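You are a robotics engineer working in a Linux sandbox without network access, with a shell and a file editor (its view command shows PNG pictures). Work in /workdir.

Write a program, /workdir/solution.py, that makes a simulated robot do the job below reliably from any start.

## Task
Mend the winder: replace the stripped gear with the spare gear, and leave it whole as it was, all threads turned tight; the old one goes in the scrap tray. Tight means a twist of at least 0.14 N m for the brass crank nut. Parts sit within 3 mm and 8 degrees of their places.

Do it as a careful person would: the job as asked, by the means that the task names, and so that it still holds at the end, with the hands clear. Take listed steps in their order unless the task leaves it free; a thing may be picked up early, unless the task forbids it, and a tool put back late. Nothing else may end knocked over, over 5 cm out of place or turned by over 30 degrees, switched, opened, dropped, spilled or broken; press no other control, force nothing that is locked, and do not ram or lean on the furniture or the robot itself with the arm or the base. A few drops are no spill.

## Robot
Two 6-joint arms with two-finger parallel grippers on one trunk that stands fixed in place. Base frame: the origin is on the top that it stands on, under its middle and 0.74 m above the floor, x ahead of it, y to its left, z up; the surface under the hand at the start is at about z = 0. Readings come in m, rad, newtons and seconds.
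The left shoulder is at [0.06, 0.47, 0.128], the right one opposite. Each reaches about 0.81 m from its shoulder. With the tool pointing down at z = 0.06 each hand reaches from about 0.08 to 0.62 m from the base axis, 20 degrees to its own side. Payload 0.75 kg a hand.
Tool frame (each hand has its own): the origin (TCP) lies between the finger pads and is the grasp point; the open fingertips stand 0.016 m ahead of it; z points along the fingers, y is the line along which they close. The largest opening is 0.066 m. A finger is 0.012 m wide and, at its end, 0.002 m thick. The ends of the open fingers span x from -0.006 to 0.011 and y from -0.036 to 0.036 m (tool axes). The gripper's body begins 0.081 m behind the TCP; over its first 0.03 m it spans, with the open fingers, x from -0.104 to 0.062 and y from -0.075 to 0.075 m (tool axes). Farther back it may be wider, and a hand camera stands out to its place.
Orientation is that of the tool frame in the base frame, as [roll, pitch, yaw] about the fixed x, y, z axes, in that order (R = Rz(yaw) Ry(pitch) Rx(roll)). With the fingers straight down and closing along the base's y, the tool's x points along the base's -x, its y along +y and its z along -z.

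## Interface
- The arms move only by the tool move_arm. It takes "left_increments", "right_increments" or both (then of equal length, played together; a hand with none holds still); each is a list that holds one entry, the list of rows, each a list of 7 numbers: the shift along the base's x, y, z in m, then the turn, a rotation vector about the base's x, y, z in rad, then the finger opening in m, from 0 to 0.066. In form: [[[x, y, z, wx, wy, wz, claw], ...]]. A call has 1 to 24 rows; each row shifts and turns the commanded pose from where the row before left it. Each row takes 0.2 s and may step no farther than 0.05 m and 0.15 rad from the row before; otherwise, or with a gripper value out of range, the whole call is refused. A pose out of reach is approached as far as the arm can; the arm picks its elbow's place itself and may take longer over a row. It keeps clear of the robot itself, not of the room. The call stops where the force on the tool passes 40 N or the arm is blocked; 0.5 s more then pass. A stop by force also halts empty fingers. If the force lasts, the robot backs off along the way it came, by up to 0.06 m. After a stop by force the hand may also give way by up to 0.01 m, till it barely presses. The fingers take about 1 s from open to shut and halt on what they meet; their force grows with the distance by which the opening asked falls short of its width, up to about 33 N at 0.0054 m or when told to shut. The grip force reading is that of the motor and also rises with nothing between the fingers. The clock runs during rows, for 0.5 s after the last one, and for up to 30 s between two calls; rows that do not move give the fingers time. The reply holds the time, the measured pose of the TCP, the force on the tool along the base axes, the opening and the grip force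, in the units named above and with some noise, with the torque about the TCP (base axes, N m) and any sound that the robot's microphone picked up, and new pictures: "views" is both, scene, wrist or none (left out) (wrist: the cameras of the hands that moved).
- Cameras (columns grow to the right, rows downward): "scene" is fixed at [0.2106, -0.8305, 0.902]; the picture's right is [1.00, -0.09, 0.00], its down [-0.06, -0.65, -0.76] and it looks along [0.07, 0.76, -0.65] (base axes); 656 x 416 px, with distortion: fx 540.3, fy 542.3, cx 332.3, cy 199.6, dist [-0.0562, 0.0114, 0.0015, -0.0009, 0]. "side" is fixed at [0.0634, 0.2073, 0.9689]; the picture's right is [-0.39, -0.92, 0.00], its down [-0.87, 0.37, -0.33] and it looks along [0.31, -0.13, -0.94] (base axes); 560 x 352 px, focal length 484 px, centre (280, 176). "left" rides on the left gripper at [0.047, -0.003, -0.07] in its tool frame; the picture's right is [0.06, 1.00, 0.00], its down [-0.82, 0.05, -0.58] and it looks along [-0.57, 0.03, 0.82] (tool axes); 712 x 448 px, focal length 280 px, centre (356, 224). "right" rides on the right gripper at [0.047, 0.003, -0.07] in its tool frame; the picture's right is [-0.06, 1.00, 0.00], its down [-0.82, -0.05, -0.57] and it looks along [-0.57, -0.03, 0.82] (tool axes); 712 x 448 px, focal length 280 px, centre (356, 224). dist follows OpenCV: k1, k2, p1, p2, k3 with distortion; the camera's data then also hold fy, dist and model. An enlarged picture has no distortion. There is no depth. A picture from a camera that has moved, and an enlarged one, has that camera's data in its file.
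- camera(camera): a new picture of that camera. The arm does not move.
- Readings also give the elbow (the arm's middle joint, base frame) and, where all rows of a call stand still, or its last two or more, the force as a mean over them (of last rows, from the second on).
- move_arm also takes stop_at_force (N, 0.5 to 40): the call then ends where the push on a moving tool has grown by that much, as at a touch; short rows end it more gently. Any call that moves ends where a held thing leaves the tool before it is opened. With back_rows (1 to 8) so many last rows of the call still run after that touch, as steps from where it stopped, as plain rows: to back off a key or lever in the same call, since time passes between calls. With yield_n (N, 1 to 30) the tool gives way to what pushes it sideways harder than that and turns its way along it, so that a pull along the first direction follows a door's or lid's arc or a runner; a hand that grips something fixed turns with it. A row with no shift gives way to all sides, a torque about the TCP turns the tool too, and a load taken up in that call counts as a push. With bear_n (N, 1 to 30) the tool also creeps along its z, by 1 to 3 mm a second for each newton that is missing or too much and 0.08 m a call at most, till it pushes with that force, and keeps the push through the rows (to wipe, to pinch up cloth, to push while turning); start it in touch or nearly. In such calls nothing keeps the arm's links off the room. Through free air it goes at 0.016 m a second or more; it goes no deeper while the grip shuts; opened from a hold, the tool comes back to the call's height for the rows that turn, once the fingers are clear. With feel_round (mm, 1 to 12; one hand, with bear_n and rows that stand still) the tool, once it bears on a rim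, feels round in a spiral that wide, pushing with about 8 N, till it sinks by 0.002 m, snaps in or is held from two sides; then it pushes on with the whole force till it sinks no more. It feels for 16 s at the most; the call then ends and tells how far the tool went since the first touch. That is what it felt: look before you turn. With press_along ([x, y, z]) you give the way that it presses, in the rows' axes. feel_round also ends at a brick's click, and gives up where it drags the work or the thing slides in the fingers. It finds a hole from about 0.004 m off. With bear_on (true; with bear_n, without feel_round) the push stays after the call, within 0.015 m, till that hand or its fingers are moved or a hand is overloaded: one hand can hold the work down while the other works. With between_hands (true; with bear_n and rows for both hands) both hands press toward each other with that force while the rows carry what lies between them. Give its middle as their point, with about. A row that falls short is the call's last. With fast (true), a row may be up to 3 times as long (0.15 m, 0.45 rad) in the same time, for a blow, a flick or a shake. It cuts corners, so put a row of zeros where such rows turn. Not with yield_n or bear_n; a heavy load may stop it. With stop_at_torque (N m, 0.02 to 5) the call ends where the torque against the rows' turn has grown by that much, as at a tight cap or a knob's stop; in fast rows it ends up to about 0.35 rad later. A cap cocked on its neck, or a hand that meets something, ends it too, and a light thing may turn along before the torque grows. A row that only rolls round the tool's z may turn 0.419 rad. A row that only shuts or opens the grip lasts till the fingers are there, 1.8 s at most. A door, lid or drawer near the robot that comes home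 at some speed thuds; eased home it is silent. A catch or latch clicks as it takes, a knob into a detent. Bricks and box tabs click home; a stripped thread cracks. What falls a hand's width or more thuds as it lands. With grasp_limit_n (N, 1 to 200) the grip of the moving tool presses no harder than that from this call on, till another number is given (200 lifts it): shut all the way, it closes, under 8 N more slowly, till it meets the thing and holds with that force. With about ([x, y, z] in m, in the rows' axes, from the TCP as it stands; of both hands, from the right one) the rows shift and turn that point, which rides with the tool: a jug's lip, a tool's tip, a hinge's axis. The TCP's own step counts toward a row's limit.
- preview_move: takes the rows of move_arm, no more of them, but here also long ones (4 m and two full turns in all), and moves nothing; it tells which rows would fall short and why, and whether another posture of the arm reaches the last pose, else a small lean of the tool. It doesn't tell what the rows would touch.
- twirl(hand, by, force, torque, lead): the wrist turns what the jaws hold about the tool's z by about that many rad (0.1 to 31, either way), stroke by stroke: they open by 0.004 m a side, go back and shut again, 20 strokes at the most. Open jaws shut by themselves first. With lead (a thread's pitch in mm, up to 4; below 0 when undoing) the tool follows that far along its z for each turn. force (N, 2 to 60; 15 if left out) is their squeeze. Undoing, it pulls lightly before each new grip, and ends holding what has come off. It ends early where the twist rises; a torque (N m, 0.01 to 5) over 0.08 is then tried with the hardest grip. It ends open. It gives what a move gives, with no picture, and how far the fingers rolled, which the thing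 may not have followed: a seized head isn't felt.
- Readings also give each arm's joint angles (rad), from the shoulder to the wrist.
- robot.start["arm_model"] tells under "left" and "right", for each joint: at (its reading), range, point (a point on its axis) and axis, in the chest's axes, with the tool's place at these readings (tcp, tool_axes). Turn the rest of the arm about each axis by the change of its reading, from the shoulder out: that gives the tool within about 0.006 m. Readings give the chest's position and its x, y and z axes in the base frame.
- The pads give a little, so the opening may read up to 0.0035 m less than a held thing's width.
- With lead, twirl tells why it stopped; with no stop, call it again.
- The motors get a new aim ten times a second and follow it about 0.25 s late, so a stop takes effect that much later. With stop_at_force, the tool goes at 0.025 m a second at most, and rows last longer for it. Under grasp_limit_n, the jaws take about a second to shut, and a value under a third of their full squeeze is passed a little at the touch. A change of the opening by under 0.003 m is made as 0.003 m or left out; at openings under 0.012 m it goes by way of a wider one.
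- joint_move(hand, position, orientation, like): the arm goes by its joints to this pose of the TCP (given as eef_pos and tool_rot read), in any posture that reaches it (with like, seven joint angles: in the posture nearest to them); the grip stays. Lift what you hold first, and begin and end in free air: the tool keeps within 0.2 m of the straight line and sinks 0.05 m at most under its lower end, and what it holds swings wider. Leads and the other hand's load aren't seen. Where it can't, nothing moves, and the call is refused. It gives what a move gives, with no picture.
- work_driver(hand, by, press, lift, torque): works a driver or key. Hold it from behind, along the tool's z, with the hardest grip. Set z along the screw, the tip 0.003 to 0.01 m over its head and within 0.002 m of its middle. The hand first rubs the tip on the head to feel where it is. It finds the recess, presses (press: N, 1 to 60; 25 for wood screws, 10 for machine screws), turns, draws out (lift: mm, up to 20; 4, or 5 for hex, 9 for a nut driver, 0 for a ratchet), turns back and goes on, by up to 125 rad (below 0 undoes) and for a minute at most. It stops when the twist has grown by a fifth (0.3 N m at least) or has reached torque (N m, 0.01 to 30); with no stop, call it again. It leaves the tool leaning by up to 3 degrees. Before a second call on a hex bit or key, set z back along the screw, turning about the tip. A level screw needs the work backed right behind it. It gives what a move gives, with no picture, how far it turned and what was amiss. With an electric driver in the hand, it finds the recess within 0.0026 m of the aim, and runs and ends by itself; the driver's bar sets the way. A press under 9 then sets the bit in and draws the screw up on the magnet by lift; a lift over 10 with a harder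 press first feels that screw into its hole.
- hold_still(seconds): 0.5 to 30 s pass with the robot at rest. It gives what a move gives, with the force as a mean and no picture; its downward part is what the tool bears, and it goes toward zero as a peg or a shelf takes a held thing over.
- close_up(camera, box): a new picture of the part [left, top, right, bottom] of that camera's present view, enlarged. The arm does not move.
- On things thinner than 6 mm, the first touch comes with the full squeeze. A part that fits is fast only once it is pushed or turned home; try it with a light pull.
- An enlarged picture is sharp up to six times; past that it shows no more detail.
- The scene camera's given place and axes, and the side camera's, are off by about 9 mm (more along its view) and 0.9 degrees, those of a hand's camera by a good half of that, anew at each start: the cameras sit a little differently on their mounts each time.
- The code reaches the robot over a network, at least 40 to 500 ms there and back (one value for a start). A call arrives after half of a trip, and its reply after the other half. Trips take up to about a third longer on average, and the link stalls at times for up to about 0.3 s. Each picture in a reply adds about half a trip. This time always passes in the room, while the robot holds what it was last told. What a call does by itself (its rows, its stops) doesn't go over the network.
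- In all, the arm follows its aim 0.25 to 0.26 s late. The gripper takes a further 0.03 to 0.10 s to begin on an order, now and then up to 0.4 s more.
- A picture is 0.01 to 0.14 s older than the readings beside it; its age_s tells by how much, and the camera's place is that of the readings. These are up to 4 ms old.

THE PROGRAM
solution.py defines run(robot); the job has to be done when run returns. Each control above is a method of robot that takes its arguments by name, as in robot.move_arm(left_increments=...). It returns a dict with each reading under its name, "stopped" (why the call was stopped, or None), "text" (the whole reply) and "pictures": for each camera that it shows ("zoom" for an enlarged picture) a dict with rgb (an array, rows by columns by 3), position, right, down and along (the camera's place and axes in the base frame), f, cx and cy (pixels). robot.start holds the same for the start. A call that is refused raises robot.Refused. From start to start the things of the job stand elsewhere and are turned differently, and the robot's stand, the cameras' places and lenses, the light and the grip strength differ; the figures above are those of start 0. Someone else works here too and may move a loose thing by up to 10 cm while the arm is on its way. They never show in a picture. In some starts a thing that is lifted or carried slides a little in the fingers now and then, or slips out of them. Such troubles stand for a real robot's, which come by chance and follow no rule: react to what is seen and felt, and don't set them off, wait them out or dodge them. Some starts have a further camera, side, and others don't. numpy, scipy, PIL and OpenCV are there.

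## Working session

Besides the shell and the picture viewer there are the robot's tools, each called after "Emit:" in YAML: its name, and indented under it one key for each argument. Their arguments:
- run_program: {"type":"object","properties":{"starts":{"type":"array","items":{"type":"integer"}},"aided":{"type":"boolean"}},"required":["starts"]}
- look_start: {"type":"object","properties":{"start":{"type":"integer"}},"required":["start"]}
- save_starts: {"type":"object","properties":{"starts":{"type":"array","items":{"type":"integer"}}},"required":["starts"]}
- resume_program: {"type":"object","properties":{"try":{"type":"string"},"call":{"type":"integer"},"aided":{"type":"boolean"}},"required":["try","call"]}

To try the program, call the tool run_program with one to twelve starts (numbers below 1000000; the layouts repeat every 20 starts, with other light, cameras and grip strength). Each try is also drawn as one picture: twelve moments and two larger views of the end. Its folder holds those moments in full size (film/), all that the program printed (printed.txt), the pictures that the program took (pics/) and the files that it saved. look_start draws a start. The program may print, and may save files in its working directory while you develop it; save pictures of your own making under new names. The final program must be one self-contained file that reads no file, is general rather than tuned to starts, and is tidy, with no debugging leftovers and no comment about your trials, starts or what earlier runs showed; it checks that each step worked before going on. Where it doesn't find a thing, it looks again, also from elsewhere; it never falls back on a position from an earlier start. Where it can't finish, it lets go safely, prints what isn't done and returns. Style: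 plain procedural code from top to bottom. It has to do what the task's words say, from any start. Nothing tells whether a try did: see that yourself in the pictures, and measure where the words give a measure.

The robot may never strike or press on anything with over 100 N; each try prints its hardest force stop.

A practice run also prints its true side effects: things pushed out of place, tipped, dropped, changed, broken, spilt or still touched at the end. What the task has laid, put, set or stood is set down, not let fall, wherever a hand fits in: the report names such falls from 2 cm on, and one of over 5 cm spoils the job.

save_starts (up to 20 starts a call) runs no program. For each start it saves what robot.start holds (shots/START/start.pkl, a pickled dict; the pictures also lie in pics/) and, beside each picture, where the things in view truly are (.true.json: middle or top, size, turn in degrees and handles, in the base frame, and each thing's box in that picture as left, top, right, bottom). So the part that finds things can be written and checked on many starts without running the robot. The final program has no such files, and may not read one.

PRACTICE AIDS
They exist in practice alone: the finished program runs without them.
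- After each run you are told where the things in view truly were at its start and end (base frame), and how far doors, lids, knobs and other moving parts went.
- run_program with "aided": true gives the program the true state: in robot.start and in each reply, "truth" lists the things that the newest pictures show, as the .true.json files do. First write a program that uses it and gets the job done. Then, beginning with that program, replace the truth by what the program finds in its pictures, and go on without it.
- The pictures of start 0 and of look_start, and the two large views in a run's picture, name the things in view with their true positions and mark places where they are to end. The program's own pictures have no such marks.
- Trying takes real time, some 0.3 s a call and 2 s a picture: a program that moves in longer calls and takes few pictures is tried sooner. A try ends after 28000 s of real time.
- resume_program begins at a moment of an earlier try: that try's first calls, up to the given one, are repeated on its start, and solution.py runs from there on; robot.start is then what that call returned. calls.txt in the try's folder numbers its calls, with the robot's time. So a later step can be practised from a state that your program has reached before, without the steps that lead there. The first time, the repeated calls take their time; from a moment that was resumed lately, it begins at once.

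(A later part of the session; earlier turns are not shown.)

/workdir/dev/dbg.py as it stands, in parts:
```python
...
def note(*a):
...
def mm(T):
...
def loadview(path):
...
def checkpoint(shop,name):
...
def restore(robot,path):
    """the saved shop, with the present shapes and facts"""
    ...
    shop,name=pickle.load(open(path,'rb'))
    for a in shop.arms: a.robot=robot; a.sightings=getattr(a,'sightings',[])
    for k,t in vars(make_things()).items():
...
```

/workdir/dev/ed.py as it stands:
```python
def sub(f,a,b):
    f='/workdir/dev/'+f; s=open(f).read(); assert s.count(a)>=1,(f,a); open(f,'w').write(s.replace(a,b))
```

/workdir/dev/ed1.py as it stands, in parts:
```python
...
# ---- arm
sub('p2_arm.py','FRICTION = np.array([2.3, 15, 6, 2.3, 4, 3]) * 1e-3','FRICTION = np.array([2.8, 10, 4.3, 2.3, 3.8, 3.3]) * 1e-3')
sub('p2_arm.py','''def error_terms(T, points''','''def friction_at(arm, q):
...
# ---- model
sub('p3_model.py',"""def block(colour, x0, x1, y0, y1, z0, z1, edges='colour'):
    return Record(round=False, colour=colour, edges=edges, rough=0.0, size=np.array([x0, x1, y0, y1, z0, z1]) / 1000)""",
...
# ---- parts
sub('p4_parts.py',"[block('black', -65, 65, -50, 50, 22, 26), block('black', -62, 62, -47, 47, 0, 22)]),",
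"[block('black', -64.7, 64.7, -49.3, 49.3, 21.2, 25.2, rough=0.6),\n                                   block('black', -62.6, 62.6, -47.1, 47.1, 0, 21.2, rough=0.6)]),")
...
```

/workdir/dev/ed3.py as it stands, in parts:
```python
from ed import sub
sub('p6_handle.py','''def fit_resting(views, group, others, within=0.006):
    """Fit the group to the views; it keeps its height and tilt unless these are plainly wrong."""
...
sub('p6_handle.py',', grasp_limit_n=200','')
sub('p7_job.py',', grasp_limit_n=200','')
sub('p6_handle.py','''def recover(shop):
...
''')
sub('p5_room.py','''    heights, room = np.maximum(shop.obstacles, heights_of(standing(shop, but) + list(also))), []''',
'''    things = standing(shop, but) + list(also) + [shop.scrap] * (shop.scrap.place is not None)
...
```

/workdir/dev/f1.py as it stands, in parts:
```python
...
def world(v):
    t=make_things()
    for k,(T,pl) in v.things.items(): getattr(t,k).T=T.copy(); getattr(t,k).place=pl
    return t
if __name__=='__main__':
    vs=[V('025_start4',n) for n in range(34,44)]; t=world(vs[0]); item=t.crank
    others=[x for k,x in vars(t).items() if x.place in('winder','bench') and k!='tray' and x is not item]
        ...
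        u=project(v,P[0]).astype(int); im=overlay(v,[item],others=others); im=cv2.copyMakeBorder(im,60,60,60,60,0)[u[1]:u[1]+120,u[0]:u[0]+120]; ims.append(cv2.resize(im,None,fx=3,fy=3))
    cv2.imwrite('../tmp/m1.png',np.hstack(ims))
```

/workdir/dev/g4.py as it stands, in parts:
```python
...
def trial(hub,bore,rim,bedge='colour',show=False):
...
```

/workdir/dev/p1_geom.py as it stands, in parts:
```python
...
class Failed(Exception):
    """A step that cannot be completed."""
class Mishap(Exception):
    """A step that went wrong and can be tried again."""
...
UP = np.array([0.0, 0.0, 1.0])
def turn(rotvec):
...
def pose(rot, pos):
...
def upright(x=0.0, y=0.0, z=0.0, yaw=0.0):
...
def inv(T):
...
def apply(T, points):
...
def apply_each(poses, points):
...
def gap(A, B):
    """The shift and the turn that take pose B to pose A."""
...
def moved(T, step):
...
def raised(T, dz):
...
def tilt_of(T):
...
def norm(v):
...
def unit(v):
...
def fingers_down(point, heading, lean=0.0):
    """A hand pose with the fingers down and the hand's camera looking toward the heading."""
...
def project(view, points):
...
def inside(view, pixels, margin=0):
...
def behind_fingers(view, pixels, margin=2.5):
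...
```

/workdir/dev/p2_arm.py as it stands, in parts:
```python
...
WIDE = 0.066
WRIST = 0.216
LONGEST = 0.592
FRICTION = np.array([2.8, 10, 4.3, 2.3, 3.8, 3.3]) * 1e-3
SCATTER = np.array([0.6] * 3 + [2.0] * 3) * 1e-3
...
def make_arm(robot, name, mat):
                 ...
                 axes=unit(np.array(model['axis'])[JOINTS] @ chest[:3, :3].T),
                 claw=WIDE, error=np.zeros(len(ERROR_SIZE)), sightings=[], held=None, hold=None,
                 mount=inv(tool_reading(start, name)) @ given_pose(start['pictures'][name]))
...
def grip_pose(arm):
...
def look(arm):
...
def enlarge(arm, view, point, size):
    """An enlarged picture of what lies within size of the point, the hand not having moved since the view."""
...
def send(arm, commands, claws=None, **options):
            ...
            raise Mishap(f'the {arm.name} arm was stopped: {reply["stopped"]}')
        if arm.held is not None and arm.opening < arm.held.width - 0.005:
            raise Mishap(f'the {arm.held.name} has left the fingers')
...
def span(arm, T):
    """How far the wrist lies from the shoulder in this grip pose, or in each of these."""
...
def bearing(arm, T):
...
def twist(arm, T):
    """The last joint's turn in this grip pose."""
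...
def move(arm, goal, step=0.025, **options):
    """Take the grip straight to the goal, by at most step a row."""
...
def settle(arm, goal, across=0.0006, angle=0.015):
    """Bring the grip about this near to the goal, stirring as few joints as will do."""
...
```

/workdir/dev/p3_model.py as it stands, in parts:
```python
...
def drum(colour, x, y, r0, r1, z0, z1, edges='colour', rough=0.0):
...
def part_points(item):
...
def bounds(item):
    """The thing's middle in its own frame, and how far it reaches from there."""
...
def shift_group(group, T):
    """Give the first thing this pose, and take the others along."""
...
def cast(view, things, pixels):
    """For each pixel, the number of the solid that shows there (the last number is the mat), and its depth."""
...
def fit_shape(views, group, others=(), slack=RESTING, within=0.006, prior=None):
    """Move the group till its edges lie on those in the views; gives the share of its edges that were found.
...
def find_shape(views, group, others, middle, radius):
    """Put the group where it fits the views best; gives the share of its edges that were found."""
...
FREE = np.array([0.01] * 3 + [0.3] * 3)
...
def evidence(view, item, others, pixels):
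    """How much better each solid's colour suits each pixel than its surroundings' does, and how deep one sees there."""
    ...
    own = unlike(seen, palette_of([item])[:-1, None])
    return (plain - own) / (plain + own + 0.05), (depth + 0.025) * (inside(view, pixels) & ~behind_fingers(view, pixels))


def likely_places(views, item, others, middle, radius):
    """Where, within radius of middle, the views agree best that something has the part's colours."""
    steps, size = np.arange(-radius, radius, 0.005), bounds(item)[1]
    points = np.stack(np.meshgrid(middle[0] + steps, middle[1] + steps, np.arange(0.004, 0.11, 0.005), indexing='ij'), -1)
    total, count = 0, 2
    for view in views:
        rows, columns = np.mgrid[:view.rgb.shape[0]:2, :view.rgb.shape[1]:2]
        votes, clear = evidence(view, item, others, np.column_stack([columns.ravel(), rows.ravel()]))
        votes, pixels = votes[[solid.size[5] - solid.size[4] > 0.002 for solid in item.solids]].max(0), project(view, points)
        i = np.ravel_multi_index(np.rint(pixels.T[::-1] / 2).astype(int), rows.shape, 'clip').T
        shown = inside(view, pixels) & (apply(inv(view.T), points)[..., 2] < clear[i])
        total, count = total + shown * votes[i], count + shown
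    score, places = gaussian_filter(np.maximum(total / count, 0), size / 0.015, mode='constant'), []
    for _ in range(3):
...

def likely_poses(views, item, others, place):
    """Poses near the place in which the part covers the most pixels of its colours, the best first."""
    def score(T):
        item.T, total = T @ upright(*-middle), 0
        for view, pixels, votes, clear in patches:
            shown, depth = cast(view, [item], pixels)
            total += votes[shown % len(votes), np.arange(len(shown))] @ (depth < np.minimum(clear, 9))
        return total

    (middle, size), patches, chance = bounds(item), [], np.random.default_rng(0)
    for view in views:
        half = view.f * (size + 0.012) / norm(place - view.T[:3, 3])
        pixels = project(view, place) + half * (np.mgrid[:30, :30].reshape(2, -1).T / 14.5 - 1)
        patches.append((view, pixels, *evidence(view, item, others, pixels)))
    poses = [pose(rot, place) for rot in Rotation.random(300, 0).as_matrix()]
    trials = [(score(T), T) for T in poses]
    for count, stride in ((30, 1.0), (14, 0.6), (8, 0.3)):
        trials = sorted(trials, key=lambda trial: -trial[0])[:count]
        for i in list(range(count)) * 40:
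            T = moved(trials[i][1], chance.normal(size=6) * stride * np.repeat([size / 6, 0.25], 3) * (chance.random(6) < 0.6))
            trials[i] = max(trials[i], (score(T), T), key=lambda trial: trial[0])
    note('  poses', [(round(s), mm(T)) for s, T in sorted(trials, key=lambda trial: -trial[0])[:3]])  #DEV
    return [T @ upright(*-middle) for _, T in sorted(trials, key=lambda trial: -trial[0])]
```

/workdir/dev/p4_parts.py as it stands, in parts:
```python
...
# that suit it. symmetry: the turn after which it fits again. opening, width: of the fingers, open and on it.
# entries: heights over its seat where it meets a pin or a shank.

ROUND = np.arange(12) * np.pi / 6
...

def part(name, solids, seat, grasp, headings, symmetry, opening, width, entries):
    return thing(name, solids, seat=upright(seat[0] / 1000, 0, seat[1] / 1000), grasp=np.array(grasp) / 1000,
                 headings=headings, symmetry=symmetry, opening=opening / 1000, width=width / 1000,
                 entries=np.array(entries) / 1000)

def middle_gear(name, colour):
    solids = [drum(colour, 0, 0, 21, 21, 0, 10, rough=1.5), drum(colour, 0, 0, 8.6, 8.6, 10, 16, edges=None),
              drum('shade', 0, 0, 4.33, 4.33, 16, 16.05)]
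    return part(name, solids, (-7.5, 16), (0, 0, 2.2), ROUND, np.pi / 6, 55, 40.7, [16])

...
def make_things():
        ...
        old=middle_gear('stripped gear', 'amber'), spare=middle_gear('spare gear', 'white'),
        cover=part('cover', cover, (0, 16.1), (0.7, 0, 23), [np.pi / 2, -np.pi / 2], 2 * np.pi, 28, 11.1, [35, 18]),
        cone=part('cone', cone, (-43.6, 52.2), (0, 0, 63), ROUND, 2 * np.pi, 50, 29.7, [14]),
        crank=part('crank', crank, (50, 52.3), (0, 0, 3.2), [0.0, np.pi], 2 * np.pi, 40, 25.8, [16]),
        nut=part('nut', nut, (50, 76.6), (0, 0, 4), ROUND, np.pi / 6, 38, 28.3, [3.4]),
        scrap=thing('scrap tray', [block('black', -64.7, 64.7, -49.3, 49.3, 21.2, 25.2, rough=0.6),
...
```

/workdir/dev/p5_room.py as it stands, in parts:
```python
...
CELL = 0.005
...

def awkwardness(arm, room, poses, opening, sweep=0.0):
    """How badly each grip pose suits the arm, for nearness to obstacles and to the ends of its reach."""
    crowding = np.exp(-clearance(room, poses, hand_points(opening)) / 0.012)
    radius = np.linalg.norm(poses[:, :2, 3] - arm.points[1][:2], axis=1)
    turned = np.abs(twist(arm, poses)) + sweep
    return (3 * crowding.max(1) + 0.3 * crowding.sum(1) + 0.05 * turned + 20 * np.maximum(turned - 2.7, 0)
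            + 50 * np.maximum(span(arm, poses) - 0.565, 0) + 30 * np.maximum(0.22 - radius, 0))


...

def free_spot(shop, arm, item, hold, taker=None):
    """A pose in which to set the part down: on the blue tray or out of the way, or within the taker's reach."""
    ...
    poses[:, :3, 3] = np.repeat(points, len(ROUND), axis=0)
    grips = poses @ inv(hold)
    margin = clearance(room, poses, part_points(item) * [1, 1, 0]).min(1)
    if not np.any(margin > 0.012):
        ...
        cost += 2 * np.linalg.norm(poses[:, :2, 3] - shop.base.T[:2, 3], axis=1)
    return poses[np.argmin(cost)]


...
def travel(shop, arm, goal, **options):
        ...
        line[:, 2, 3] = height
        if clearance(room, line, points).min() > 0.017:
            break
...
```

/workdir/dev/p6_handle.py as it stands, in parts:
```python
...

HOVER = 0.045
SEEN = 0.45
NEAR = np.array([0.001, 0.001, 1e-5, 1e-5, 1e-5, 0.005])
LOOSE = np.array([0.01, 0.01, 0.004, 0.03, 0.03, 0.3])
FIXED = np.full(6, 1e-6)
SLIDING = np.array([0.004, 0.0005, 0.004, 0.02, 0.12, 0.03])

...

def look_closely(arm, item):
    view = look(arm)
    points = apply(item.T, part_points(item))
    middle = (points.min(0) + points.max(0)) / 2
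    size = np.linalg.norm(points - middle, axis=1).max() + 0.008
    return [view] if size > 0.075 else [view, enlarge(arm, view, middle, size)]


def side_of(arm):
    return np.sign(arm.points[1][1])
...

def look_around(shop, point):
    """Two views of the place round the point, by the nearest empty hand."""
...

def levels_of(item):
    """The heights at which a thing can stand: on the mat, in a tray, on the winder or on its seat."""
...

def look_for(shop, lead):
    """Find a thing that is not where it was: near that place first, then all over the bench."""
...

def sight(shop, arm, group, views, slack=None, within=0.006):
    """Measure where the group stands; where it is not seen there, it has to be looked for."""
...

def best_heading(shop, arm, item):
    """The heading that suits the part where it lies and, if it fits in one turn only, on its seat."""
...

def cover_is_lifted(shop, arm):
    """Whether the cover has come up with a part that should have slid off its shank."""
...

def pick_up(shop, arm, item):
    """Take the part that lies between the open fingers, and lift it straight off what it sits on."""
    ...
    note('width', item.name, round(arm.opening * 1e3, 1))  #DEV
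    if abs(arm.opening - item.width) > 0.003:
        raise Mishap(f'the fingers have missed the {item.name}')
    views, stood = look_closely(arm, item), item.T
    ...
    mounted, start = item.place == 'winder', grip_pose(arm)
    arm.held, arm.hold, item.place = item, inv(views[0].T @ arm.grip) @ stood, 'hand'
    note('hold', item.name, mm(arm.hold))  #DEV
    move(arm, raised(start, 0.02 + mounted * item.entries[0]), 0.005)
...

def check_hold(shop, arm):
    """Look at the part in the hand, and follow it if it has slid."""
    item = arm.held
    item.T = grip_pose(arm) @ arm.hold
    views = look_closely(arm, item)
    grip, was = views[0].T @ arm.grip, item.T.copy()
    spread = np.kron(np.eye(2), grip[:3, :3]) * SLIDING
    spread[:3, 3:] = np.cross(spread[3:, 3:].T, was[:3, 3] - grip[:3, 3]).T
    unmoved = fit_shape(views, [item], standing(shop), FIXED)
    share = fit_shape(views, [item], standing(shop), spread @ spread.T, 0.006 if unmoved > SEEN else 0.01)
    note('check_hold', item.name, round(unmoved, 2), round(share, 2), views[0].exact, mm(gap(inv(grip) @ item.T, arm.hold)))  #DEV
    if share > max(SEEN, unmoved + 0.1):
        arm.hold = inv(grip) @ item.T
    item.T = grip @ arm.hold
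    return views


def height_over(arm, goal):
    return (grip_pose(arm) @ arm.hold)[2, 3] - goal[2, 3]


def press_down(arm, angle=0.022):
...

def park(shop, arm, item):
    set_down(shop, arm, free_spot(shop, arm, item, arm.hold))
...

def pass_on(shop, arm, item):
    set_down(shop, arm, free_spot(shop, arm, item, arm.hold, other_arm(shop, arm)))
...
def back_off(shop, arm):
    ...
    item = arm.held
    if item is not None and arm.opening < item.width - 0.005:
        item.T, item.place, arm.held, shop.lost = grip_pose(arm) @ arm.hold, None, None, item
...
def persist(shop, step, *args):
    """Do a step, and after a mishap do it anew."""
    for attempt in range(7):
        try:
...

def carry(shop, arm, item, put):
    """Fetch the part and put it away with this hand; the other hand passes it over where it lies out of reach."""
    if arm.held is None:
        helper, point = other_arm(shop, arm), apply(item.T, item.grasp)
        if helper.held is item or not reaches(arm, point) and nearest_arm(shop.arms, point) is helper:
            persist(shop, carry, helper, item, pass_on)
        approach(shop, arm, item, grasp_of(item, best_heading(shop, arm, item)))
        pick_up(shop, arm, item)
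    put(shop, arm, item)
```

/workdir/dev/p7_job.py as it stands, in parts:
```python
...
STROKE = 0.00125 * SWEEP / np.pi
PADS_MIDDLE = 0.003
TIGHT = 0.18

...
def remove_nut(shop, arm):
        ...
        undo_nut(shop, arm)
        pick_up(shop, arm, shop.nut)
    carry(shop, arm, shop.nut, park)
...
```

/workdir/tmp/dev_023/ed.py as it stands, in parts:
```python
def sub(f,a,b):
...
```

View /workdir/tmp/m1.png

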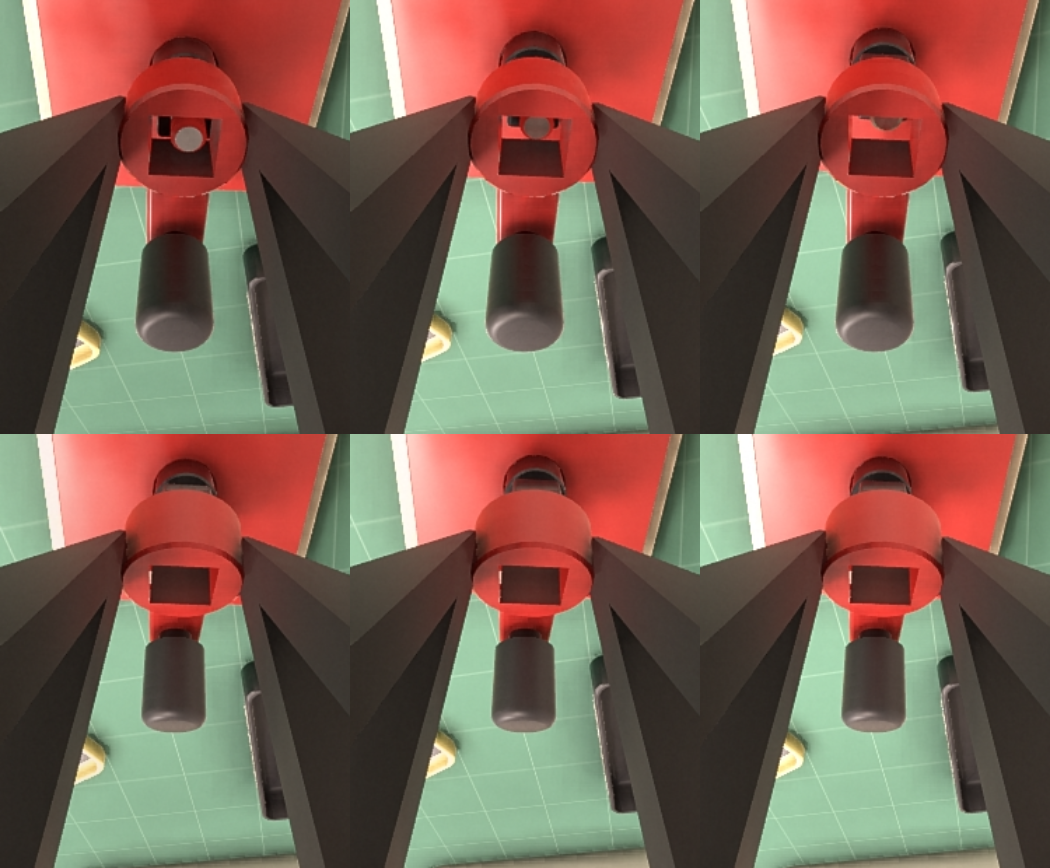

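```bash
cd /workdir/dev && sed -i "s/    for k,(T,pl) in v.things.items(): getattr(t,k).T=T.copy(); getattr(t,k).place=pl/    for k,(T,pl) in v.things.items():\n        if k!='lost': getattr(t,k).T=T.copy(); getattr(t,k).place=pl/" f1.py && python3 f1.py
```

```text
  place [495. 160.  79.] 0.068
  place [360. -40.  24.] 0.065
  place [485. -30.  74.] 0.036
0.847618818283081
  place [15.  0. 34.] 0.167
  place [360. -35.  19.] 0.125
  place [525. 170.  34.] 0.121
4.8035218715667725
  poses [(105, '[-1.6 15.9 47.3 | 96.0 -8.7 34.5]'), (96, '[13.1 35.9 36.6 | -158.4 -69.7 -75.6]'), (95, '[48.3 6.4 44.0 | -60.0 3.1 155.0]')]
4.160032510757446
0.12 [-25.1 22.8 44.6 | 97.6 -10.7 32.2]
0.09 [1.1 55.2 28.6 | -153.3 -66.8 -81.7]
0.06 [68.0 12.2 34.2 | -57.1 2.7 152.1]
0.09 [64.1 11.3 24.4 | -75.8 -16.3 136.8]
0.05 [-30.5 26.2 37.2 | -135.6 -26.8 -60.4]
0.1 [62.4 22.1 47.7 | -48.0 45.1 166.2]
0.11 [49.1 45.4 30.0 | 70.6 -23.9 -77.6]
0.14 [-40.1 9.7 27.8 | 121.8 -30.7 26.2]
```

```bash
cd /workdir/dev && sed -i 's/P\[0\]/P[1]/g' f1.py && python3 f1.py | tail -12
```

```text
  place [525. 170.  34.] 0.121
4.830145835876465
  poses [(36, '[364.2 -41.8 4.6 | -164.1 18.8 -70.0]'), (34, '[364.4 -41.5 4.0 | -165.5 23.6 -67.6]'), (20, '[366.9 -24.1 2.3 | -62.3 85.0 -9.6]')]
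6.453149795532227
0.44 [355.6 -35.5 24.7 | -169.7 13.6 -69.6]
0.45 [355.7 -35.6 24.9 | -170.2 14.2 -69.5]
0.31 [353.1 -37.5 17.0 | -57.7 76.0 -6.1]
0.35 [361.6 -39.2 15.9 | -143.3 57.5 -42.0]
0.34 [361.7 -60.1 14.3 | 153.7 -7.0 102.3]
0.29 [361.8 -22.1 5.7 | -176.4 -40.9 -96.4]
0.45 [363.8 -59.8 13.8 | 141.1 -3.3 109.5]
0.27 [357.3 -27.0 15.5 | 61.5 62.3 -37.4]
```

View /workdir/tmp/m1.png

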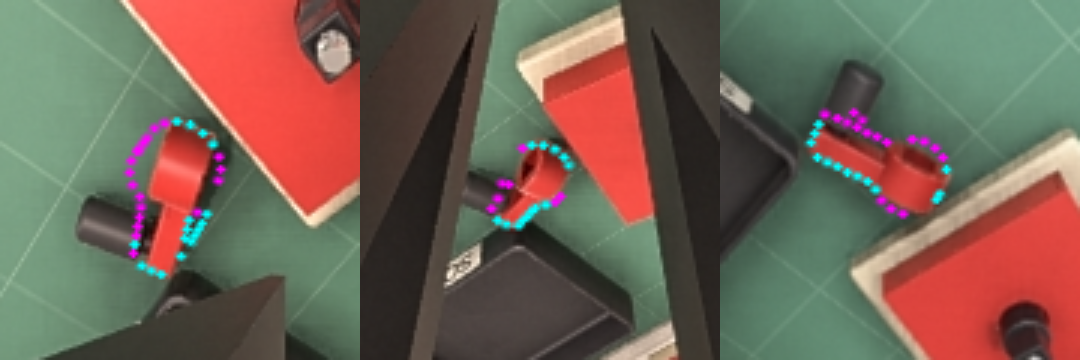

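```bash
cd /workdir/dev && cat > f2.py <<'E'
from f1 import *
vs=[V('025_start4',n) for n in range(34,44)]; t=world(vs[0]); item=t.crank
others=[x for k,x in vars(t).items() if x.place in('winder','bench') and k!='tray' and x is not item]
P=np.array([0.356,-0.042,0.012])
use=[v for v in vs if inside(v,project(v,P),20) and not behind_fingers(v,project(v,P))][:3]
ims=[]
for v in use:
    px=project(v,P)+np.mgrid[-60:60,-60:60].reshape(2,-1).T[:,::-1]
    e,c=evidence(v,item,others,px); e=e*(c>0)
    ims.append(np.vstack([np.repeat(((e[k].reshape(120,120)+1)*127).astype(np.uint8)[...,None],3,2) for k in(0,2)]))
cv2.imwrite('../tmp/m1.png',cv2.resize(np.hstack(ims),None,fx=2.5,fy=2.5))
mid,size=bounds(item)
for yaw in(-100,-110,-120):
  for roll in (90,-90):
    item.T=pose(Rotation.from_euler('xyz',[roll,8,yaw],degrees=True).as_matrix(),[0.352,-0.049,0.012])@upright(*-mid)
    s=fit_shape(use,[item],others,FREE,0.008); print(round(s,2),mm(item.T),mm(item.T@upright(*mid)))
E
python3 f2.py
```

```text
0.3 [369.3 -34.1 14.3 | 91.7 5.0 -94.5] [350.1 -47.5 12.4 | 91.7 5.0 -94.5]
0.23 [331.0 -32.5 15.5 | -94.6 8.1 -96.3] [347.3 -49.0 11.9 | -94.6 8.1 -96.3]
0.2 [373.4 -38.5 14.0 | 88.6 3.2 -106.4] [351.8 -47.8 13.6 | 88.6 3.2 -106.4]
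0.18 [344.1 -28.7 14.7 | -93.6 9.9 -116.7] [353.7 -49.9 11.0 | -93.6 9.9 -116.7]
0.17 [376.3 -45.0 11.4 | 85.1 11.7 -117.7] [353.4 -49.9 9.9 | 85.1 11.7 -117.7]
0.23 [346.2 -27.7 15.5 | -89.5 13.6 -119.9] [354.6 -49.4 12.1 | -89.5 13.6 -119.9]
```

View /workdir/tmp/m1.png

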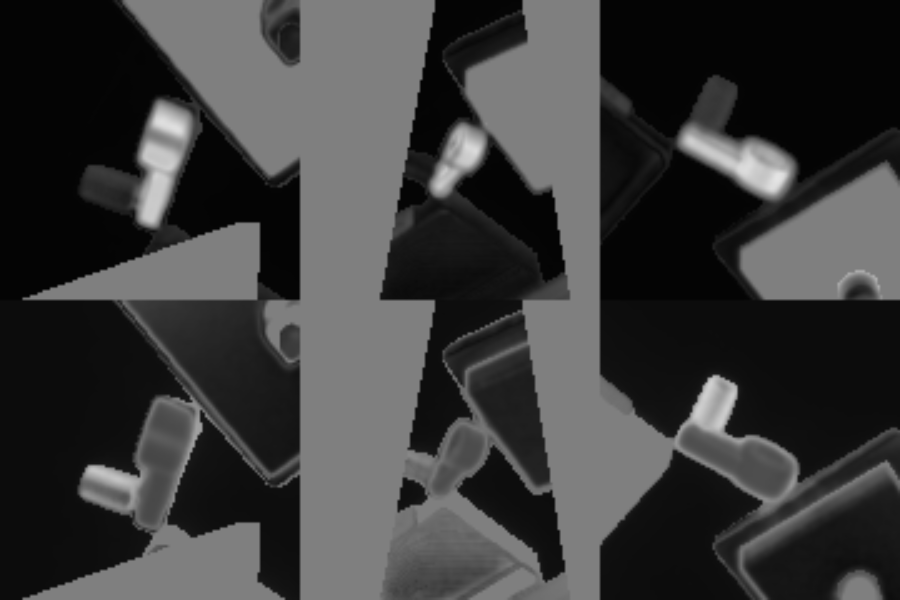

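```bash
cd /workdir/dev && python3 - <<'E'
from ed import sub
sub('p3_model.py',"""    return (plain - own) / (plain + own + 0.05), (depth + 0.025) * (inside(view, pixels) & ~behind_fingers(view, pixels))
""","""    clear = (depth + 0.025) * (inside(view, pixels) & ~behind_fingers(view, pixels))
    return np.maximum((plain - own) / (plain + own + 0.05), -0.3), clear
""")
s=open('p3_model.py').read()
i=s.index('def likely_poses')
s=s[:i]+'''def likely_poses(views, item, others, place):
    """Poses near the place in which the part covers the most pixels of its colours, the best first."""
    def tried(T):
        item.T, score = T @ upright(*-middle), 0
        for view, pixels, votes, clear in patches:
            shown, depth = cast(view, [item], pixels)
            score += votes[shown % len(votes), np.arange(len(shown))] @ (depth < np.minimum(clear, 9))
        return Record(T=T, score=score + 1e4 * min(apply(item.T, points)[:, 2].min(), 0))

    (middle, size), points, patches, chance = bounds(item), part_points(item), [], np.random.default_rng(0)
    for view in views:
        half = view.f * (size + 0.015) / norm(place - view.T[:3, 3])
        pixels = project(view, place) + half * (np.mgrid[:30, :30].reshape(2, -1).T / 14.5 - 1)
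        patches.append((view, pixels, *evidence(view, item, others, pixels)))
    trials = [tried(pose(rot, place + chance.normal(size=3) * size / 6)) for rot in Rotation.random(800, 0).as_matrix()]
    for count, stride in ((50, 1.0), (20, 0.8), (12, 0.5), (8, 0.25)):
        trials = sorted(trials, key=lambda trial: -trial.score)[:count]
        for i in list(range(count)) * 40:
            step = chance.normal(size=6) * stride * np.repeat([size / 6, 0.3], 3) * (chance.random(6) < 0.6)
            trials[i] = max(trials[i], tried(moved(trials[i].T, step)), key=lambda trial: trial.score)
    note('  poses', [(round(t.score), mm(t.T)) for t in sorted(trials, key=lambda trial: -trial.score)[:3]])  #DEV
    return [trial.T @ upright(*-middle) for trial in trials]
'''
open('p3_model.py','w').write(s)
E
sed -i 's/^    use=/    P[1]=np.array([.36,-.035,.019]); use=/' f1.py; python3 f1.py | tail -15
```

```text
0.7389616966247559
  place [15.  0. 34.] 0.167
  place [360. -40.  19.] 0.13
  place [525. 170.  34.] 0.122
4.29748272895813
  poses [(82, '[351.2 -49.0 15.0 | 97.8 9.8 -72.2]'), (82, '[351.6 -49.5 14.9 | 91.9 16.6 -75.2]'), (81, '[352.7 -49.7 13.1 | 96.0 1.9 -73.8]')]
11.288363933563232
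0.86 [365.3 -30.2 14.9 | 89.8 10.0 -74.3]
0.88 [365.4 -30.2 14.6 | 89.9 9.5 -74.4]
0.86 [365.3 -30.2 14.9 | 89.5 10.5 -74.2]
0.89 [365.4 -30.3 14.8 | 90.4 9.3 -74.5]
0.86 [365.3 -30.2 14.8 | 89.6 10.1 -74.2]
0.57 [364.4 -30.7 19.8 | 126.4 -6.7 -80.1]
0.54 [364.0 -31.0 20.7 | 125.1 -4.5 -79.1]
0.86 [365.2 -30.2 15.0 | 88.8 11.0 -74.0]
```

```bash
cd /workdir/dev && mkdir -p ../tmp/dev_027 && cp p*.py ../tmp/dev_027/ && python3 - <<'E'
from ed import sub
# ---- parts
sub('p4_parts.py',"""# entries: heights over its seat where it meets a pin or a shank.
""","""# entries: heights over its seat where it meets a pin or a shank. stem: the middle (x, z) and the width of a
# round piece by which it can be taken when it has toppled.
""")
sub('p4_parts.py',"""def part(name, solids, seat, grasp, headings, symmetry, opening, width, entries):""","""def part(name, solids, seat, grasp, headings, symmetry, opening, width, entries, stem):""")
sub('p4_parts.py',"""entries=np.array(entries) / 1000)""","""entries=np.array(entries) / 1000, stem=np.array(stem) / 1000)""")
sub('p4_parts.py',"55, 40.7, [16])","55, 40.7, [16], (0, 5, 40.7))")
sub('p4_parts.py',"drum('shade', 0, 0, 4.33, 4.33, 16, 16.05)]","drum('shade', 0, 0, 4.33, 4.33, 16, 16.05), drum('shade', 0, 0, 4.33, 4.33, -0.05, 0)]")
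sub('p4_parts.py',"28, 11.1, [35, 18])","28, 11.1, [35, 18], ())")
sub('p4_parts.py',"50, 29.7, [14])","50, 29.7, [14], (0, 62, 30.5))")
sub('p4_parts.py',"40, 25.8, [16])","40, 25.8, [16], (35, 27, 16.5))")
sub('p4_parts.py',"38, 28.3, [3.4])","38, 28.3, [3.4], (0, 9.2, 28.3))")
# ---- arm
sub('p2_arm.py',"held=None, hold=None,","held=None, hold=None, width=0.0,")
sub('p2_arm.py',"arm.opening < arm.held.width - 0.005:","arm.opening < arm.width - 0.005:")
# ---- room
sub('p5_room.py','''def awkwardness(arm, room, poses, opening, sweep=0.0):
    """How badly each grip pose suits the arm, for nearness to obstacles and to the ends of its reach."""
    crowding = np.exp(-clearance(room, poses, hand_points(opening)) / 0.012)
    radius = np.linalg.norm(poses[:, :2, 3] - arm.points[1][:2], axis=1)
    turned = np.abs(twist(arm, poses)) + sweep
    return (3 * crowding.max(1) + 0.3 * crowding.sum(1) + 0.05 * turned + 20 * np.maximum(turned - 2.7, 0)
            + 50 * np.maximum(span(arm, poses) - 0.565, 0) + 30 * np.maximum(0.22 - radius, 0))
''','''def headroom(poses, points):
    """How far the points stay over the mat in each grip pose, those far up the hand keeping a margin."""
    return (apply_each(poses, points)[..., 2] + 0.1 * np.minimum(points[:, 2], 0)).min(1)


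def wrist_bend(arm, poses):
    """The angle between the forearm and the fingers in each grip pose."""
    out = unit(poses[:, :3, 3] - WRIST * poses[:, :3, 2] - arm.points[1])
    stretch = np.minimum(span(arm, poses) / (2 * LINK), 1)[:, None]
    forearm = stretch * out - np.sqrt(1 - stretch ** 2) * unit(UP - out[:, 2:] * out)
    return np.arccos(np.clip(np.sum(forearm * poses[:, :3, 2], 1), -1, 1))


def awkwardness(arm, room, poses, opening, sweep=0.0):
    """How badly each grip pose suits the arm, for nearness to obstacles and to the ends of its reach."""
    crowding = np.exp(-clearance(room, poses, hand_points(opening)) / 0.012)
    radius = np.linalg.norm(poses[:, :2, 3] - arm.points[1][:2], axis=1)
    turned = np.abs(twist(arm, poses)) + sweep
    excess = [20 * (turned - 2.7), 50 * (span(arm, poses) - 0.565), 30 * (0.22 - radius),
              20 * (np.abs(wrist_bend(arm, poses) - 1.35) - 0.65), 3000 * (0.001 - headroom(poses, hand_points(opening)))]
    return 3 * crowding.max(1) + 0.3 * crowding.sum(1) + 0.05 * turned + np.maximum(excess, 0).sum(0)
''')
sub('p2_arm.py',"WRIST = 0.216\n","WRIST = 0.216\nLINK = 0.303\n")
sub('p5_room.py',"def free_spot(shop, arm, item, hold, taker=None):","def free_spot(shop, arm, item, hold, taker=None, lie=np.eye(4)):")
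sub('p5_room.py',"""    grips = poses @ inv(hold)
    margin = clearance(room, poses, part_points(item) * [1, 1, 0]).min(1)""","""    grips = poses @ lie @ inv(hold)
    margin = clearance(room, poses, apply(lie, part_points(item)) * [1, 1, 0]).min(1)""")
sub('p5_room.py',"    return poses[np.argmin(cost)]\n","    return poses[np.argmin(cost)] @ lie\n")
sub('p5_room.py',"        if clearance(room, line, points).min() > 0.017:","        if clearance(room, line, points).min() > 0.017 and headroom(line, points).min() > 0.008:")
# ---- finder
sub('p3_model.py','''def likely_places(views, item, others, middle, radius):
    """Where, within radius of middle, the views agree best that something has the part's colours."""
    steps, size = np.arange(-radius, radius, 0.005), bounds(item)[1]
    points = np.stack(np.meshgrid(middle[0] + steps, middle[1] + steps, np.arange(0.004, 0.11, 0.005), indexing='ij'), -1)
    total, count = 0, 2
''','''def likely_places(views, item, others, points, chances):
    """Those of a grid of points where the views agree best that something has the part's colours."""
    total, count, size = 0, 2, bounds(item)[1]
''')
sub('p3_model.py',"""        votes, pixels = votes[[solid.size[5] - solid.size[4] > 0.002 for solid in item.solids]].max(0), project(view, points)
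""","""        votes, pixels = np.maximum(votes[0], 0.4 * votes.max(0)), project(view, points)
""")
sub('p3_model.py',"score, places = gaussian_filter(np.maximum(total / count, 0), size / 0.015, mode='constant'), []","score, places = chances * gaussian_filter(np.maximum(total / count, 0), min(size / 0.015, 3), mode='constant'), []")
s=open('p3_model.py').read()
s+='''

def best_fit(views, item, others, poses, slack, within):
    """Fit the part from each of these poses and keep the best fit; gives the share of its edges that were found."""
    fits = []
    for item.T in poses:
        fits.append((fit_shape(views, [item], others, slack, within), item.T))
    note('  fits', [(round(s, 2), mm(T)) for s, T in sorted(fits, key=lambda fit: -fit[0])[:3]])  #DEV
    share, item.T = max(fits, key=lambda fit: fit[0])
    return share
'''
open('p3_model.py','w').write(s)
# ---- handling
s=open('p6_handle.py').read()
def cut(s,a,b,new):
    i=s.index(a); j=s.index(b,i); return s[:i]+new+s[j:]
s=s.replace("SEEN = 0.45\n","SEEN = 0.45\nSURE = 0.62\nASKEW = 0.12\nTOPPLED = 0.5\n")
s=cut(s,'def look_closely','def side_of','''def look_closely(arm, item):
    view, (middle, size) = look(arm), bounds(item)
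    return [view] if size > 0.067 else [view, enlarge(arm, view, apply(item.T, middle), size + 0.008)]


''')
s=cut(s,'def look_around','def levels_of','''def look_around(shop, point, size=None):
    """Views of the point from three sides, by the nearest empty hand; with a size, each is followed by an enlarged one."""
    arm = nearest_arm([arm for arm in shop.arms if arm.held is None], point)
    withdraw(shop, other_arm(shop, arm))
    arm.claw, views = WIDE, []
    for heading in bearing(arm, upright(*point)) + np.array([-1.2, 0, 1.2]):
        outward = (apply(upright(*point, heading), [-0.07, 0, 0]) - arm.points[1]) * [1, 1, 0]
        place = arm.points[1] + np.clip(norm(outward), 0.24, 0.5) * unit(outward)
        travel(shop, arm, fingers_down([*place[:2], 0.2], heading))
        views.append(look(arm))
        views += [enlarge(arm, views[-1], point, size)] if size else []
    return views


''')
s=cut(s,'def look_for','def sight(','''def find_part(shop, item, views, near):
    """Look closely at the likeliest places for a part, which may lie in any pose; tells whether it was found."""
    others, room = standing(shop, [item]) + [shop.scrap], BENCH[:, :, None] + np.outer(np.arange(0.004, 0.11, CELL), UP)
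    chances = (shop.obstacles < 0.04) / (1 + np.sum((BENCH - near)[..., :2] ** 2, -1) / 0.15 ** 2)
    for place in likely_places(views, item, others, room, chances[..., None]):
        close = look_around(shop, place, bounds(item)[1] + 0.02)
        poses = likely_poses(close[::2], item, others, place)
        if best_fit(close, item, standing(shop, [item]), poses, FREE, 0.005) > SURE:
            fit_resting(close, [item], standing(shop, [item]), 0.002)
            item.place = 'winder' if norm(gap(item.T, seat_of(shop, item))[:3]) < 0.008 else 'bench'
            return True
    return False


def look_for(shop, lead):
    """Find a thing that is not where it was: near that place first, then all over the bench."""
    group, was = on_winder(shop) if lead is shop.base else [lead], lead.T.copy()
    near = apply(was, bounds(lead)[0])
    views = look_around(shop, near)
    for attempt in range(3):
        views += survey(shop, 0.5 * attempt - 0.5) if attempt else []
        note('look_for', lead.name, attempt, mm(was))  #DEV
        if hasattr(lead, 'seat'):
            found = find_part(shop, lead, views, near)
        else:
            found = find_shape(views, group, standing(shop, group), near, 0.14 + 0.2 * attempt) > SEEN
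        if found:
            return
        shift_group(group, was)
    raise Failed(f'the {lead.name} cannot be found')


''')
s=cut(s,'def best_heading','def cover_is_lifted','''def best_grasp(shop, arm, item):
    """The grasp that suits the part where it stands and, if it fits in one turn only, on its seat."""
    room, grasps = room_around(shop, [item]), np.array([grasp_of(item, heading) for heading in item.headings])
    places = [item.T, seat_of(shop, item)] if item.symmetry > np.pi else [item.T]
    return grasps[np.argmin(sum(awkwardness(arm, room, T @ grasps, item.opening) for T in places))]


def stem_grasp(shop, arm, item):
    """A grasp across a toppled part's stem, the hand leaning as far toward the part's top as there is room."""
    if not len(item.stem):
        raise Failed(f'the {item.name} has toppled')
    choices = list(itertools.product(np.arange(48) * np.pi / 24, np.arange(-2.8, 2.81, 0.07), (0.001, 0.004)))
    grasps = np.array([fingers_down([item.stem[0], 0, item.stem[1]], heading, lean) @ upright(-PADS_MIDDLE, 0, bite)
                       for heading, lean, bite in choices])
    poses, (_, lean, bite) = item.T @ grasps, np.abs(choices).T
    cost = awkwardness(arm, room_around(shop, [item]), poses, item.opening) + 6 * lean - 400 * bite
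    return grasps[np.argmin(cost + 30 * np.abs(poses[:, 2, 1]) + 100 * (poses[:, 2, 2] > -0.66))]


def approach(shop, arm, item, grasp):
    """Bring the open fingers round the part, measuring on the way where it is."""
    def short_by(distance):
        return item.T @ grasp @ upright(z=-distance)

    withdraw(shop, other_arm(shop, arm))
    arm.claw = item.opening
    for _ in range(3):
        travel(shop, arm, short_by(HOVER))
        sight_part(shop, arm, item)
        if norm(gap(short_by(HOVER), grip_pose(arm))[:2]) < 0.012:
            break
    move(arm, short_by(HOVER - 0.012), 0.01, dwell=0, relax=False, learn=False)
    move(arm, short_by(0.001), 0.008)
    settle(arm, short_by(0))


''')
s=s.replace("def pick_up(shop, arm, item):","def pick_up(shop, arm, item, width):").replace("if abs(arm.opening - item.width) > 0.003:\n        raise Mishap(f'the fingers have missed","if abs(arm.opening - width) > 0.003:\n        raise Mishap(f'the fingers have missed")
s=s.replace("""    arm.held, arm.hold, item.place = item, inv(views[0].T @ arm.grip) @ stood, 'hand'
""","""    arm.held, arm.hold, arm.width, item.place = item, inv(views[0].T @ arm.grip) @ stood, arm.opening, 'hand'
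""")
s=cut(s,'def check_hold','def height_over','''def check_hold(shop, arm):
    """Look at the part in the hand, and follow it if it has slid or swung between the pads."""
    item = arm.held
    views = look_closely(arm, item)
    grip, was = views[0].T @ arm.grip, item.T.copy()
    spread = np.kron(np.eye(2), grip[:3, :3]) * SLIDING
    spread[:3, 3:] = np.cross(spread[3:, 3:].T, was[:3, 3] - grip[:3, 3]).T
    unmoved = fit_shape(views, [item], standing(shop), FIXED)
    slides = [(0, 0)] if unmoved > SURE else itertools.product((0, 0.004, 0.008), (0, -0.25, 0.25, -0.5, 0.5, -0.8, 0.8))
    poses = [grip @ pose(turn([0, swung, 0]), UP * slid) @ arm.hold for slid, swung in slides]
    share = best_fit(views, item, standing(shop), poses, spread @ spread.T, 0.006)
    note('check_hold', item.name, round(unmoved, 2), round(share, 2), views[0].exact, mm(gap(inv(grip) @ item.T, arm.hold)))  #DEV
    if share > max(SEEN, unmoved + 0.1):
        arm.hold = inv(grip) @ item.T
    item.T = grip @ arm.hold
    if norm(gap(item.T, was)[3:]) > ASKEW:
        raise Mishap(f'the {item.name} has swung in the fingers')
    return views


''')
s=cut(s,'def park','def pass_on','''def best_lie(arm):
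    """The held part's pose on the mat, as nearly upright as the hand can lean for it."""
    lies = np.array([fingers_down(np.zeros(3), 0.0, lean) @ arm.hold for lean in np.arange(-0.9, 0.91, 0.02)])
    lies[:, 2, 3] -= apply_each(lies, part_points(arm.held))[..., 2].min(1)
    lacking = np.maximum(0.001 - headroom(lies @ inv(arm.hold), hand_points(arm.held.opening)), 0)
    lie = lies[np.argmin(np.arccos(np.clip(lies[:, 2, 2], -1, 1)) + 500 * lacking)]
    return lie if tilt_of(lie) > ASKEW else np.eye(4)


def park(shop, arm, item):
    spot = free_spot(shop, arm, item, arm.hold, lie=best_lie(arm))
    set_down(shop, arm, spot)
    shop.reserved.pop(item.name, None)
    shop.lost = item if tilt_of(spot) > ASKEW else None


''')
s=s.replace("if item is not None and arm.opening < item.width - 0.005:","if item is not None and arm.opening < arm.width - 0.005:")
s=s.replace("for attempt in range(7):","for attempt in range(9):")
i=s.index('def carry(')
s=s[:i]+'''def carry(shop, arm, item, put):
    """Fetch the part and put it away with this hand; the other hand passes it over where it lies out of reach."""
    if arm.held is None:
        helper, point = other_arm(shop, arm), apply(item.T, item.grasp)
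        if helper.held is item or not reaches(arm, point) and nearest_arm(shop.arms, point) is helper:
            persist(shop, carry, helper, item, pass_on)
        toppled = tilt_of(item.T) > TOPPLED
        approach(shop, arm, item, (stem_grasp if toppled else best_grasp)(shop, arm, item))
        pick_up(shop, arm, item, item.stem[2] if toppled else item.width)
    if np.pi - tilt_of(arm.hold) > ASKEW:
        park(shop, arm, item)
        raise Mishap(f'the {item.name} lay askew in the fingers')
    put(shop, arm, item)
'''
s=s.replace("HOVER = 0.045\n","HOVER = 0.045\nPADS_MIDDLE = 0.003\n")
open('p6_handle.py','w').write(s)
sub('p7_job.py',"PADS_MIDDLE = 0.003\n","")
sub('p7_job.py',"pick_up(shop, arm, shop.nut)","pick_up(shop, arm, shop.nut, shop.nut.width)")
sub('dbg.py',"a.sightings=getattr(a,'sightings',[])","a.sightings=getattr(a,'sightings',[]); a.width=getattr(a,'width',0)")
E
cat > f3.py <<'E'
# general finder on upright parts in saved survey views (spare in its tray)
from f1 import *
for d in sorted(glob.glob('../runs/025_*'))[:8]:
    run=d[8:]; vs=[loadview(f) for f in sorted(glob.glob(d+'/views/*'))[:8]]
    shop,_=pickle.load(open(sorted(glob.glob(d+'/s2[0-9].pkl'))[0],'rb')); item=make_things().spare; true=shop.spare.T
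    others=standing(shop,[shop.spare])+[shop.scrap]; room=BENCH[:, :, None] + np.outer(np.arange(0.004, 0.11, CELL), UP)
    near=true[:3,3]+[0.06,0.06,0]
    chances = (shop.obstacles < 0.04) / (1 + np.sum((BENCH - near)[..., :2] ** 2, -1) / 0.15 ** 2)
    t0=time.time(); print(run,mm(true)); P=likely_places(vs,item,others,room,chances[...,None]); print(round(time.time()-t0,1))
E
python3 f3.py
```

```text
025_start11 [242.1 -123.5 5.0 | -0.0 -0.0 -0.0]
  place [ 235. -120.   19.] 0.191
  place [230. -85.  54.] 0.151
  place [525. -45.  24.] 0.136
4.4
025_start12 [263.1 -134.6 5.0 | -0.0 -0.0 -0.0]
  place [ 260. -130.   19.] 0.191
  place [515. -55.  34.] 0.178
  place [240. -90.  59.] 0.113
4.4
025_start15 [221.5 -317.4 5.0 | 0.0 0.0 0.0]
  place [ 525. -265.   24.] 0.119
  place [ 505. -235.   49.] 0.086
  place [500. -60.  59.] 0.072
4.3
025_start4 [208.3 -100.7 5.0 | 0.0 -0.0 0.0]
  place [ 220. -100.   19.] 0.199
  place [215. -65.  59.] 0.135
  place [ 515. -105.   39.] 0.101
4.3
025_start5 [211.5 -123.1 5.0 | -0.0 0.0 0.0]
  place [ 215. -115.   19.] 0.163
  place [510. -65.  34.] 0.123
  place [245. -75.  19.] 0.117
4.2
025_start6 [238.9 -125.3 5.0 | 0.0 -0.0 -0.0]
  place [ 240. -120.   19.] 0.22
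  place [235. -85.  59.] 0.139
  place [520. -55.  34.] 0.118
4.3
025_start8 [235.3 -72.5 5.0 | 0.0 0.0 0.0]
  place [275. -35.  14.] 0.162
  place [240. -70.  19.] 0.158
  place [515. -55.  29.] 0.131
4.2
025_start9 [228.3 -95.1 5.0 | 0.0 -0.0 0.0]
  place [235. -90.  19.] 0.221
  place [230. -55.  59.] 0.124
  place [510. -45.  29.] 0.117
4.3
```

```bash
cd /workdir/dev && python3 - <<'E'
s=open('p6_handle.py').read()
def cut(s,a,b,new):
    i=s.index(a); j=s.index(b,i); return s[:i]+new+s[j:]
s=cut(s,'def find_part','def sight(','''def find_part(shop, item, views, near, radius):
    """Look closely at the likeliest places for a part, which may lie in any pose; tells whether it was found."""
    others, (middle, size) = standing(shop, [item]), bounds(item)
    item.T = upright(z=TRAY_FLOOR / 2)
    stands = [item.T] if find_shape(views, [item], others, near, radius) > SEEN else []
    points = BENCH[:, :, None] + np.outer(np.arange(0.004, 0.11, CELL), UP)
    chances = 1 / (1 + (shop.obstacles / 0.03) ** 2) / (1 + np.sum((BENCH - near)[..., :2] ** 2, -1) / radius ** 2)
    places = likely_places(views, item, others + [shop.scrap], points, chances[..., None])
    for place in [apply(T, middle) for T in stands] + places:
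        close = look_around(shop, place, size + 0.02)
        poses = stands + likely_poses(close[::2], item, others + [shop.scrap], place)
        if best_fit(close, item, others, poses, FREE, 0.005) > SURE:
            fit_resting(close, [item], others, 0.002)
            item.place = 'winder' if norm(gap(item.T, seat_of(shop, item))[:3]) < 0.008 else 'bench'
            return True
    return False


def look_for(shop, lead):
    """Find a thing that is not where it was: near that place first, then all over the bench."""
    group, was = on_winder(shop) if lead is shop.base else [lead], lead.T.copy()
    near = apply(was, bounds(lead)[0])
    views = look_around(shop, near)
    for attempt, radius in enumerate((0.14, 0.3, 0.5)):
        views += survey(shop, 0.5 * attempt - 0.5) if attempt else []
        note('look_for', lead.name, attempt, mm(was))  #DEV
        if hasattr(lead, 'seat'):
            found = find_part(shop, lead, views, near, radius)
        else:
            found = find_shape(views, group, standing(shop, group), near, radius) > SEEN
        if found:
            return
        shift_group(group, was)
    raise Failed(f'the {lead.name} cannot be found')


''')
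s=s.replace("""    stands = [item.T] if find_shape(views, [item], others, near, radius) > SEEN else []
""","""    share = find_shape(views, [item], others, near, radius)
    note('  upright', round(share, 2), mm(item.T))  #DEV
    stands = [item.T] if share > SEEN else []
""")
open('p6_handle.py','w').write(s)
E
cat > xlib.py <<'E'

def topple(shop, arm, item, lean, more, height, spot=None, heading=None):
    """dev: take the upright part with a lean, turn it and drop it"""
    hs=np.array(item.headings,float) if heading is None else np.array([heading])
    c=np.array([item.stem[0],0,item.stem[1]+0.003]) if item is not shop.crank else np.array([0,0,0.011])
    gs=np.array([fingers_down(c,h,lean)@upright(-0.003,0,0.002) for h in hs])
    g=gs[np.argmin(awkwardness(arm,room_around(shop,[item]),item.T@gs,item.opening))]
    approach(shop,arm,item,g); pick_up(shop,arm,item,item.width)
    lie=fingers_down(np.zeros(3),0.0,more)@arm.hold; lie[2,3]-=apply(lie,part_points(item))[:,2].min()
    T=raised(free_spot(shop,arm,item,arm.hold,lie=raised(lie,height)),0) if spot is None else spot@raised(lie,height)
    travel(shop,arm,T@inv(arm.hold)); note('DROP',item.name,mm(T))
    let_go(arm,'bench',T); shop.lost=item

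def mend(shop, arm, item):
    try:
        recover(shop); checkpoint(shop,'found '+item.name); persist(shop,carry,arm,item,park)
    except Failed as e: note('FAILED',e); item.place=None; shop.lost=None
E
cat xlib.py > x3.py; cat >> x3.py <<'E'
def run(robot):
    robot=rec.Rec(robot,335); shop,_=restore(robot,'/workdir/runs/027_start8/s335.pkl'); arm=shop.arms[0]
    for item,a,b,h in ((shop.crank,0.5,-0.8,0.03),(shop.nut,0.65,-1.2,0.035),(shop.cone,0.7,-0.8,0.015)):
        checkpoint(shop,'topple '+item.name); topple(shop,arm,item,a,b,h); mend(shop,arm,item)
    checkpoint(shop,'end')
E
python3 build.py dev x3.py; python3 - <<'E'
from p7_job import *
for l in (-0.7,0.7): print(l, headroom(fingers_down([0,0,0.009],0,l)[None],hand_points(0.03)), apply(fingers_down([0,0,0.0],0,l),[0.047,0,-0.086]))
E
```

```text
1789 lines
-0.7 [0.00649105] [ 1.94551383e-02 -1.29145298e-17  9.60546594e-02]
0.7 [0.00384626] [-9.13503039e-02  6.55223255e-19  3.54981968e-02]
```

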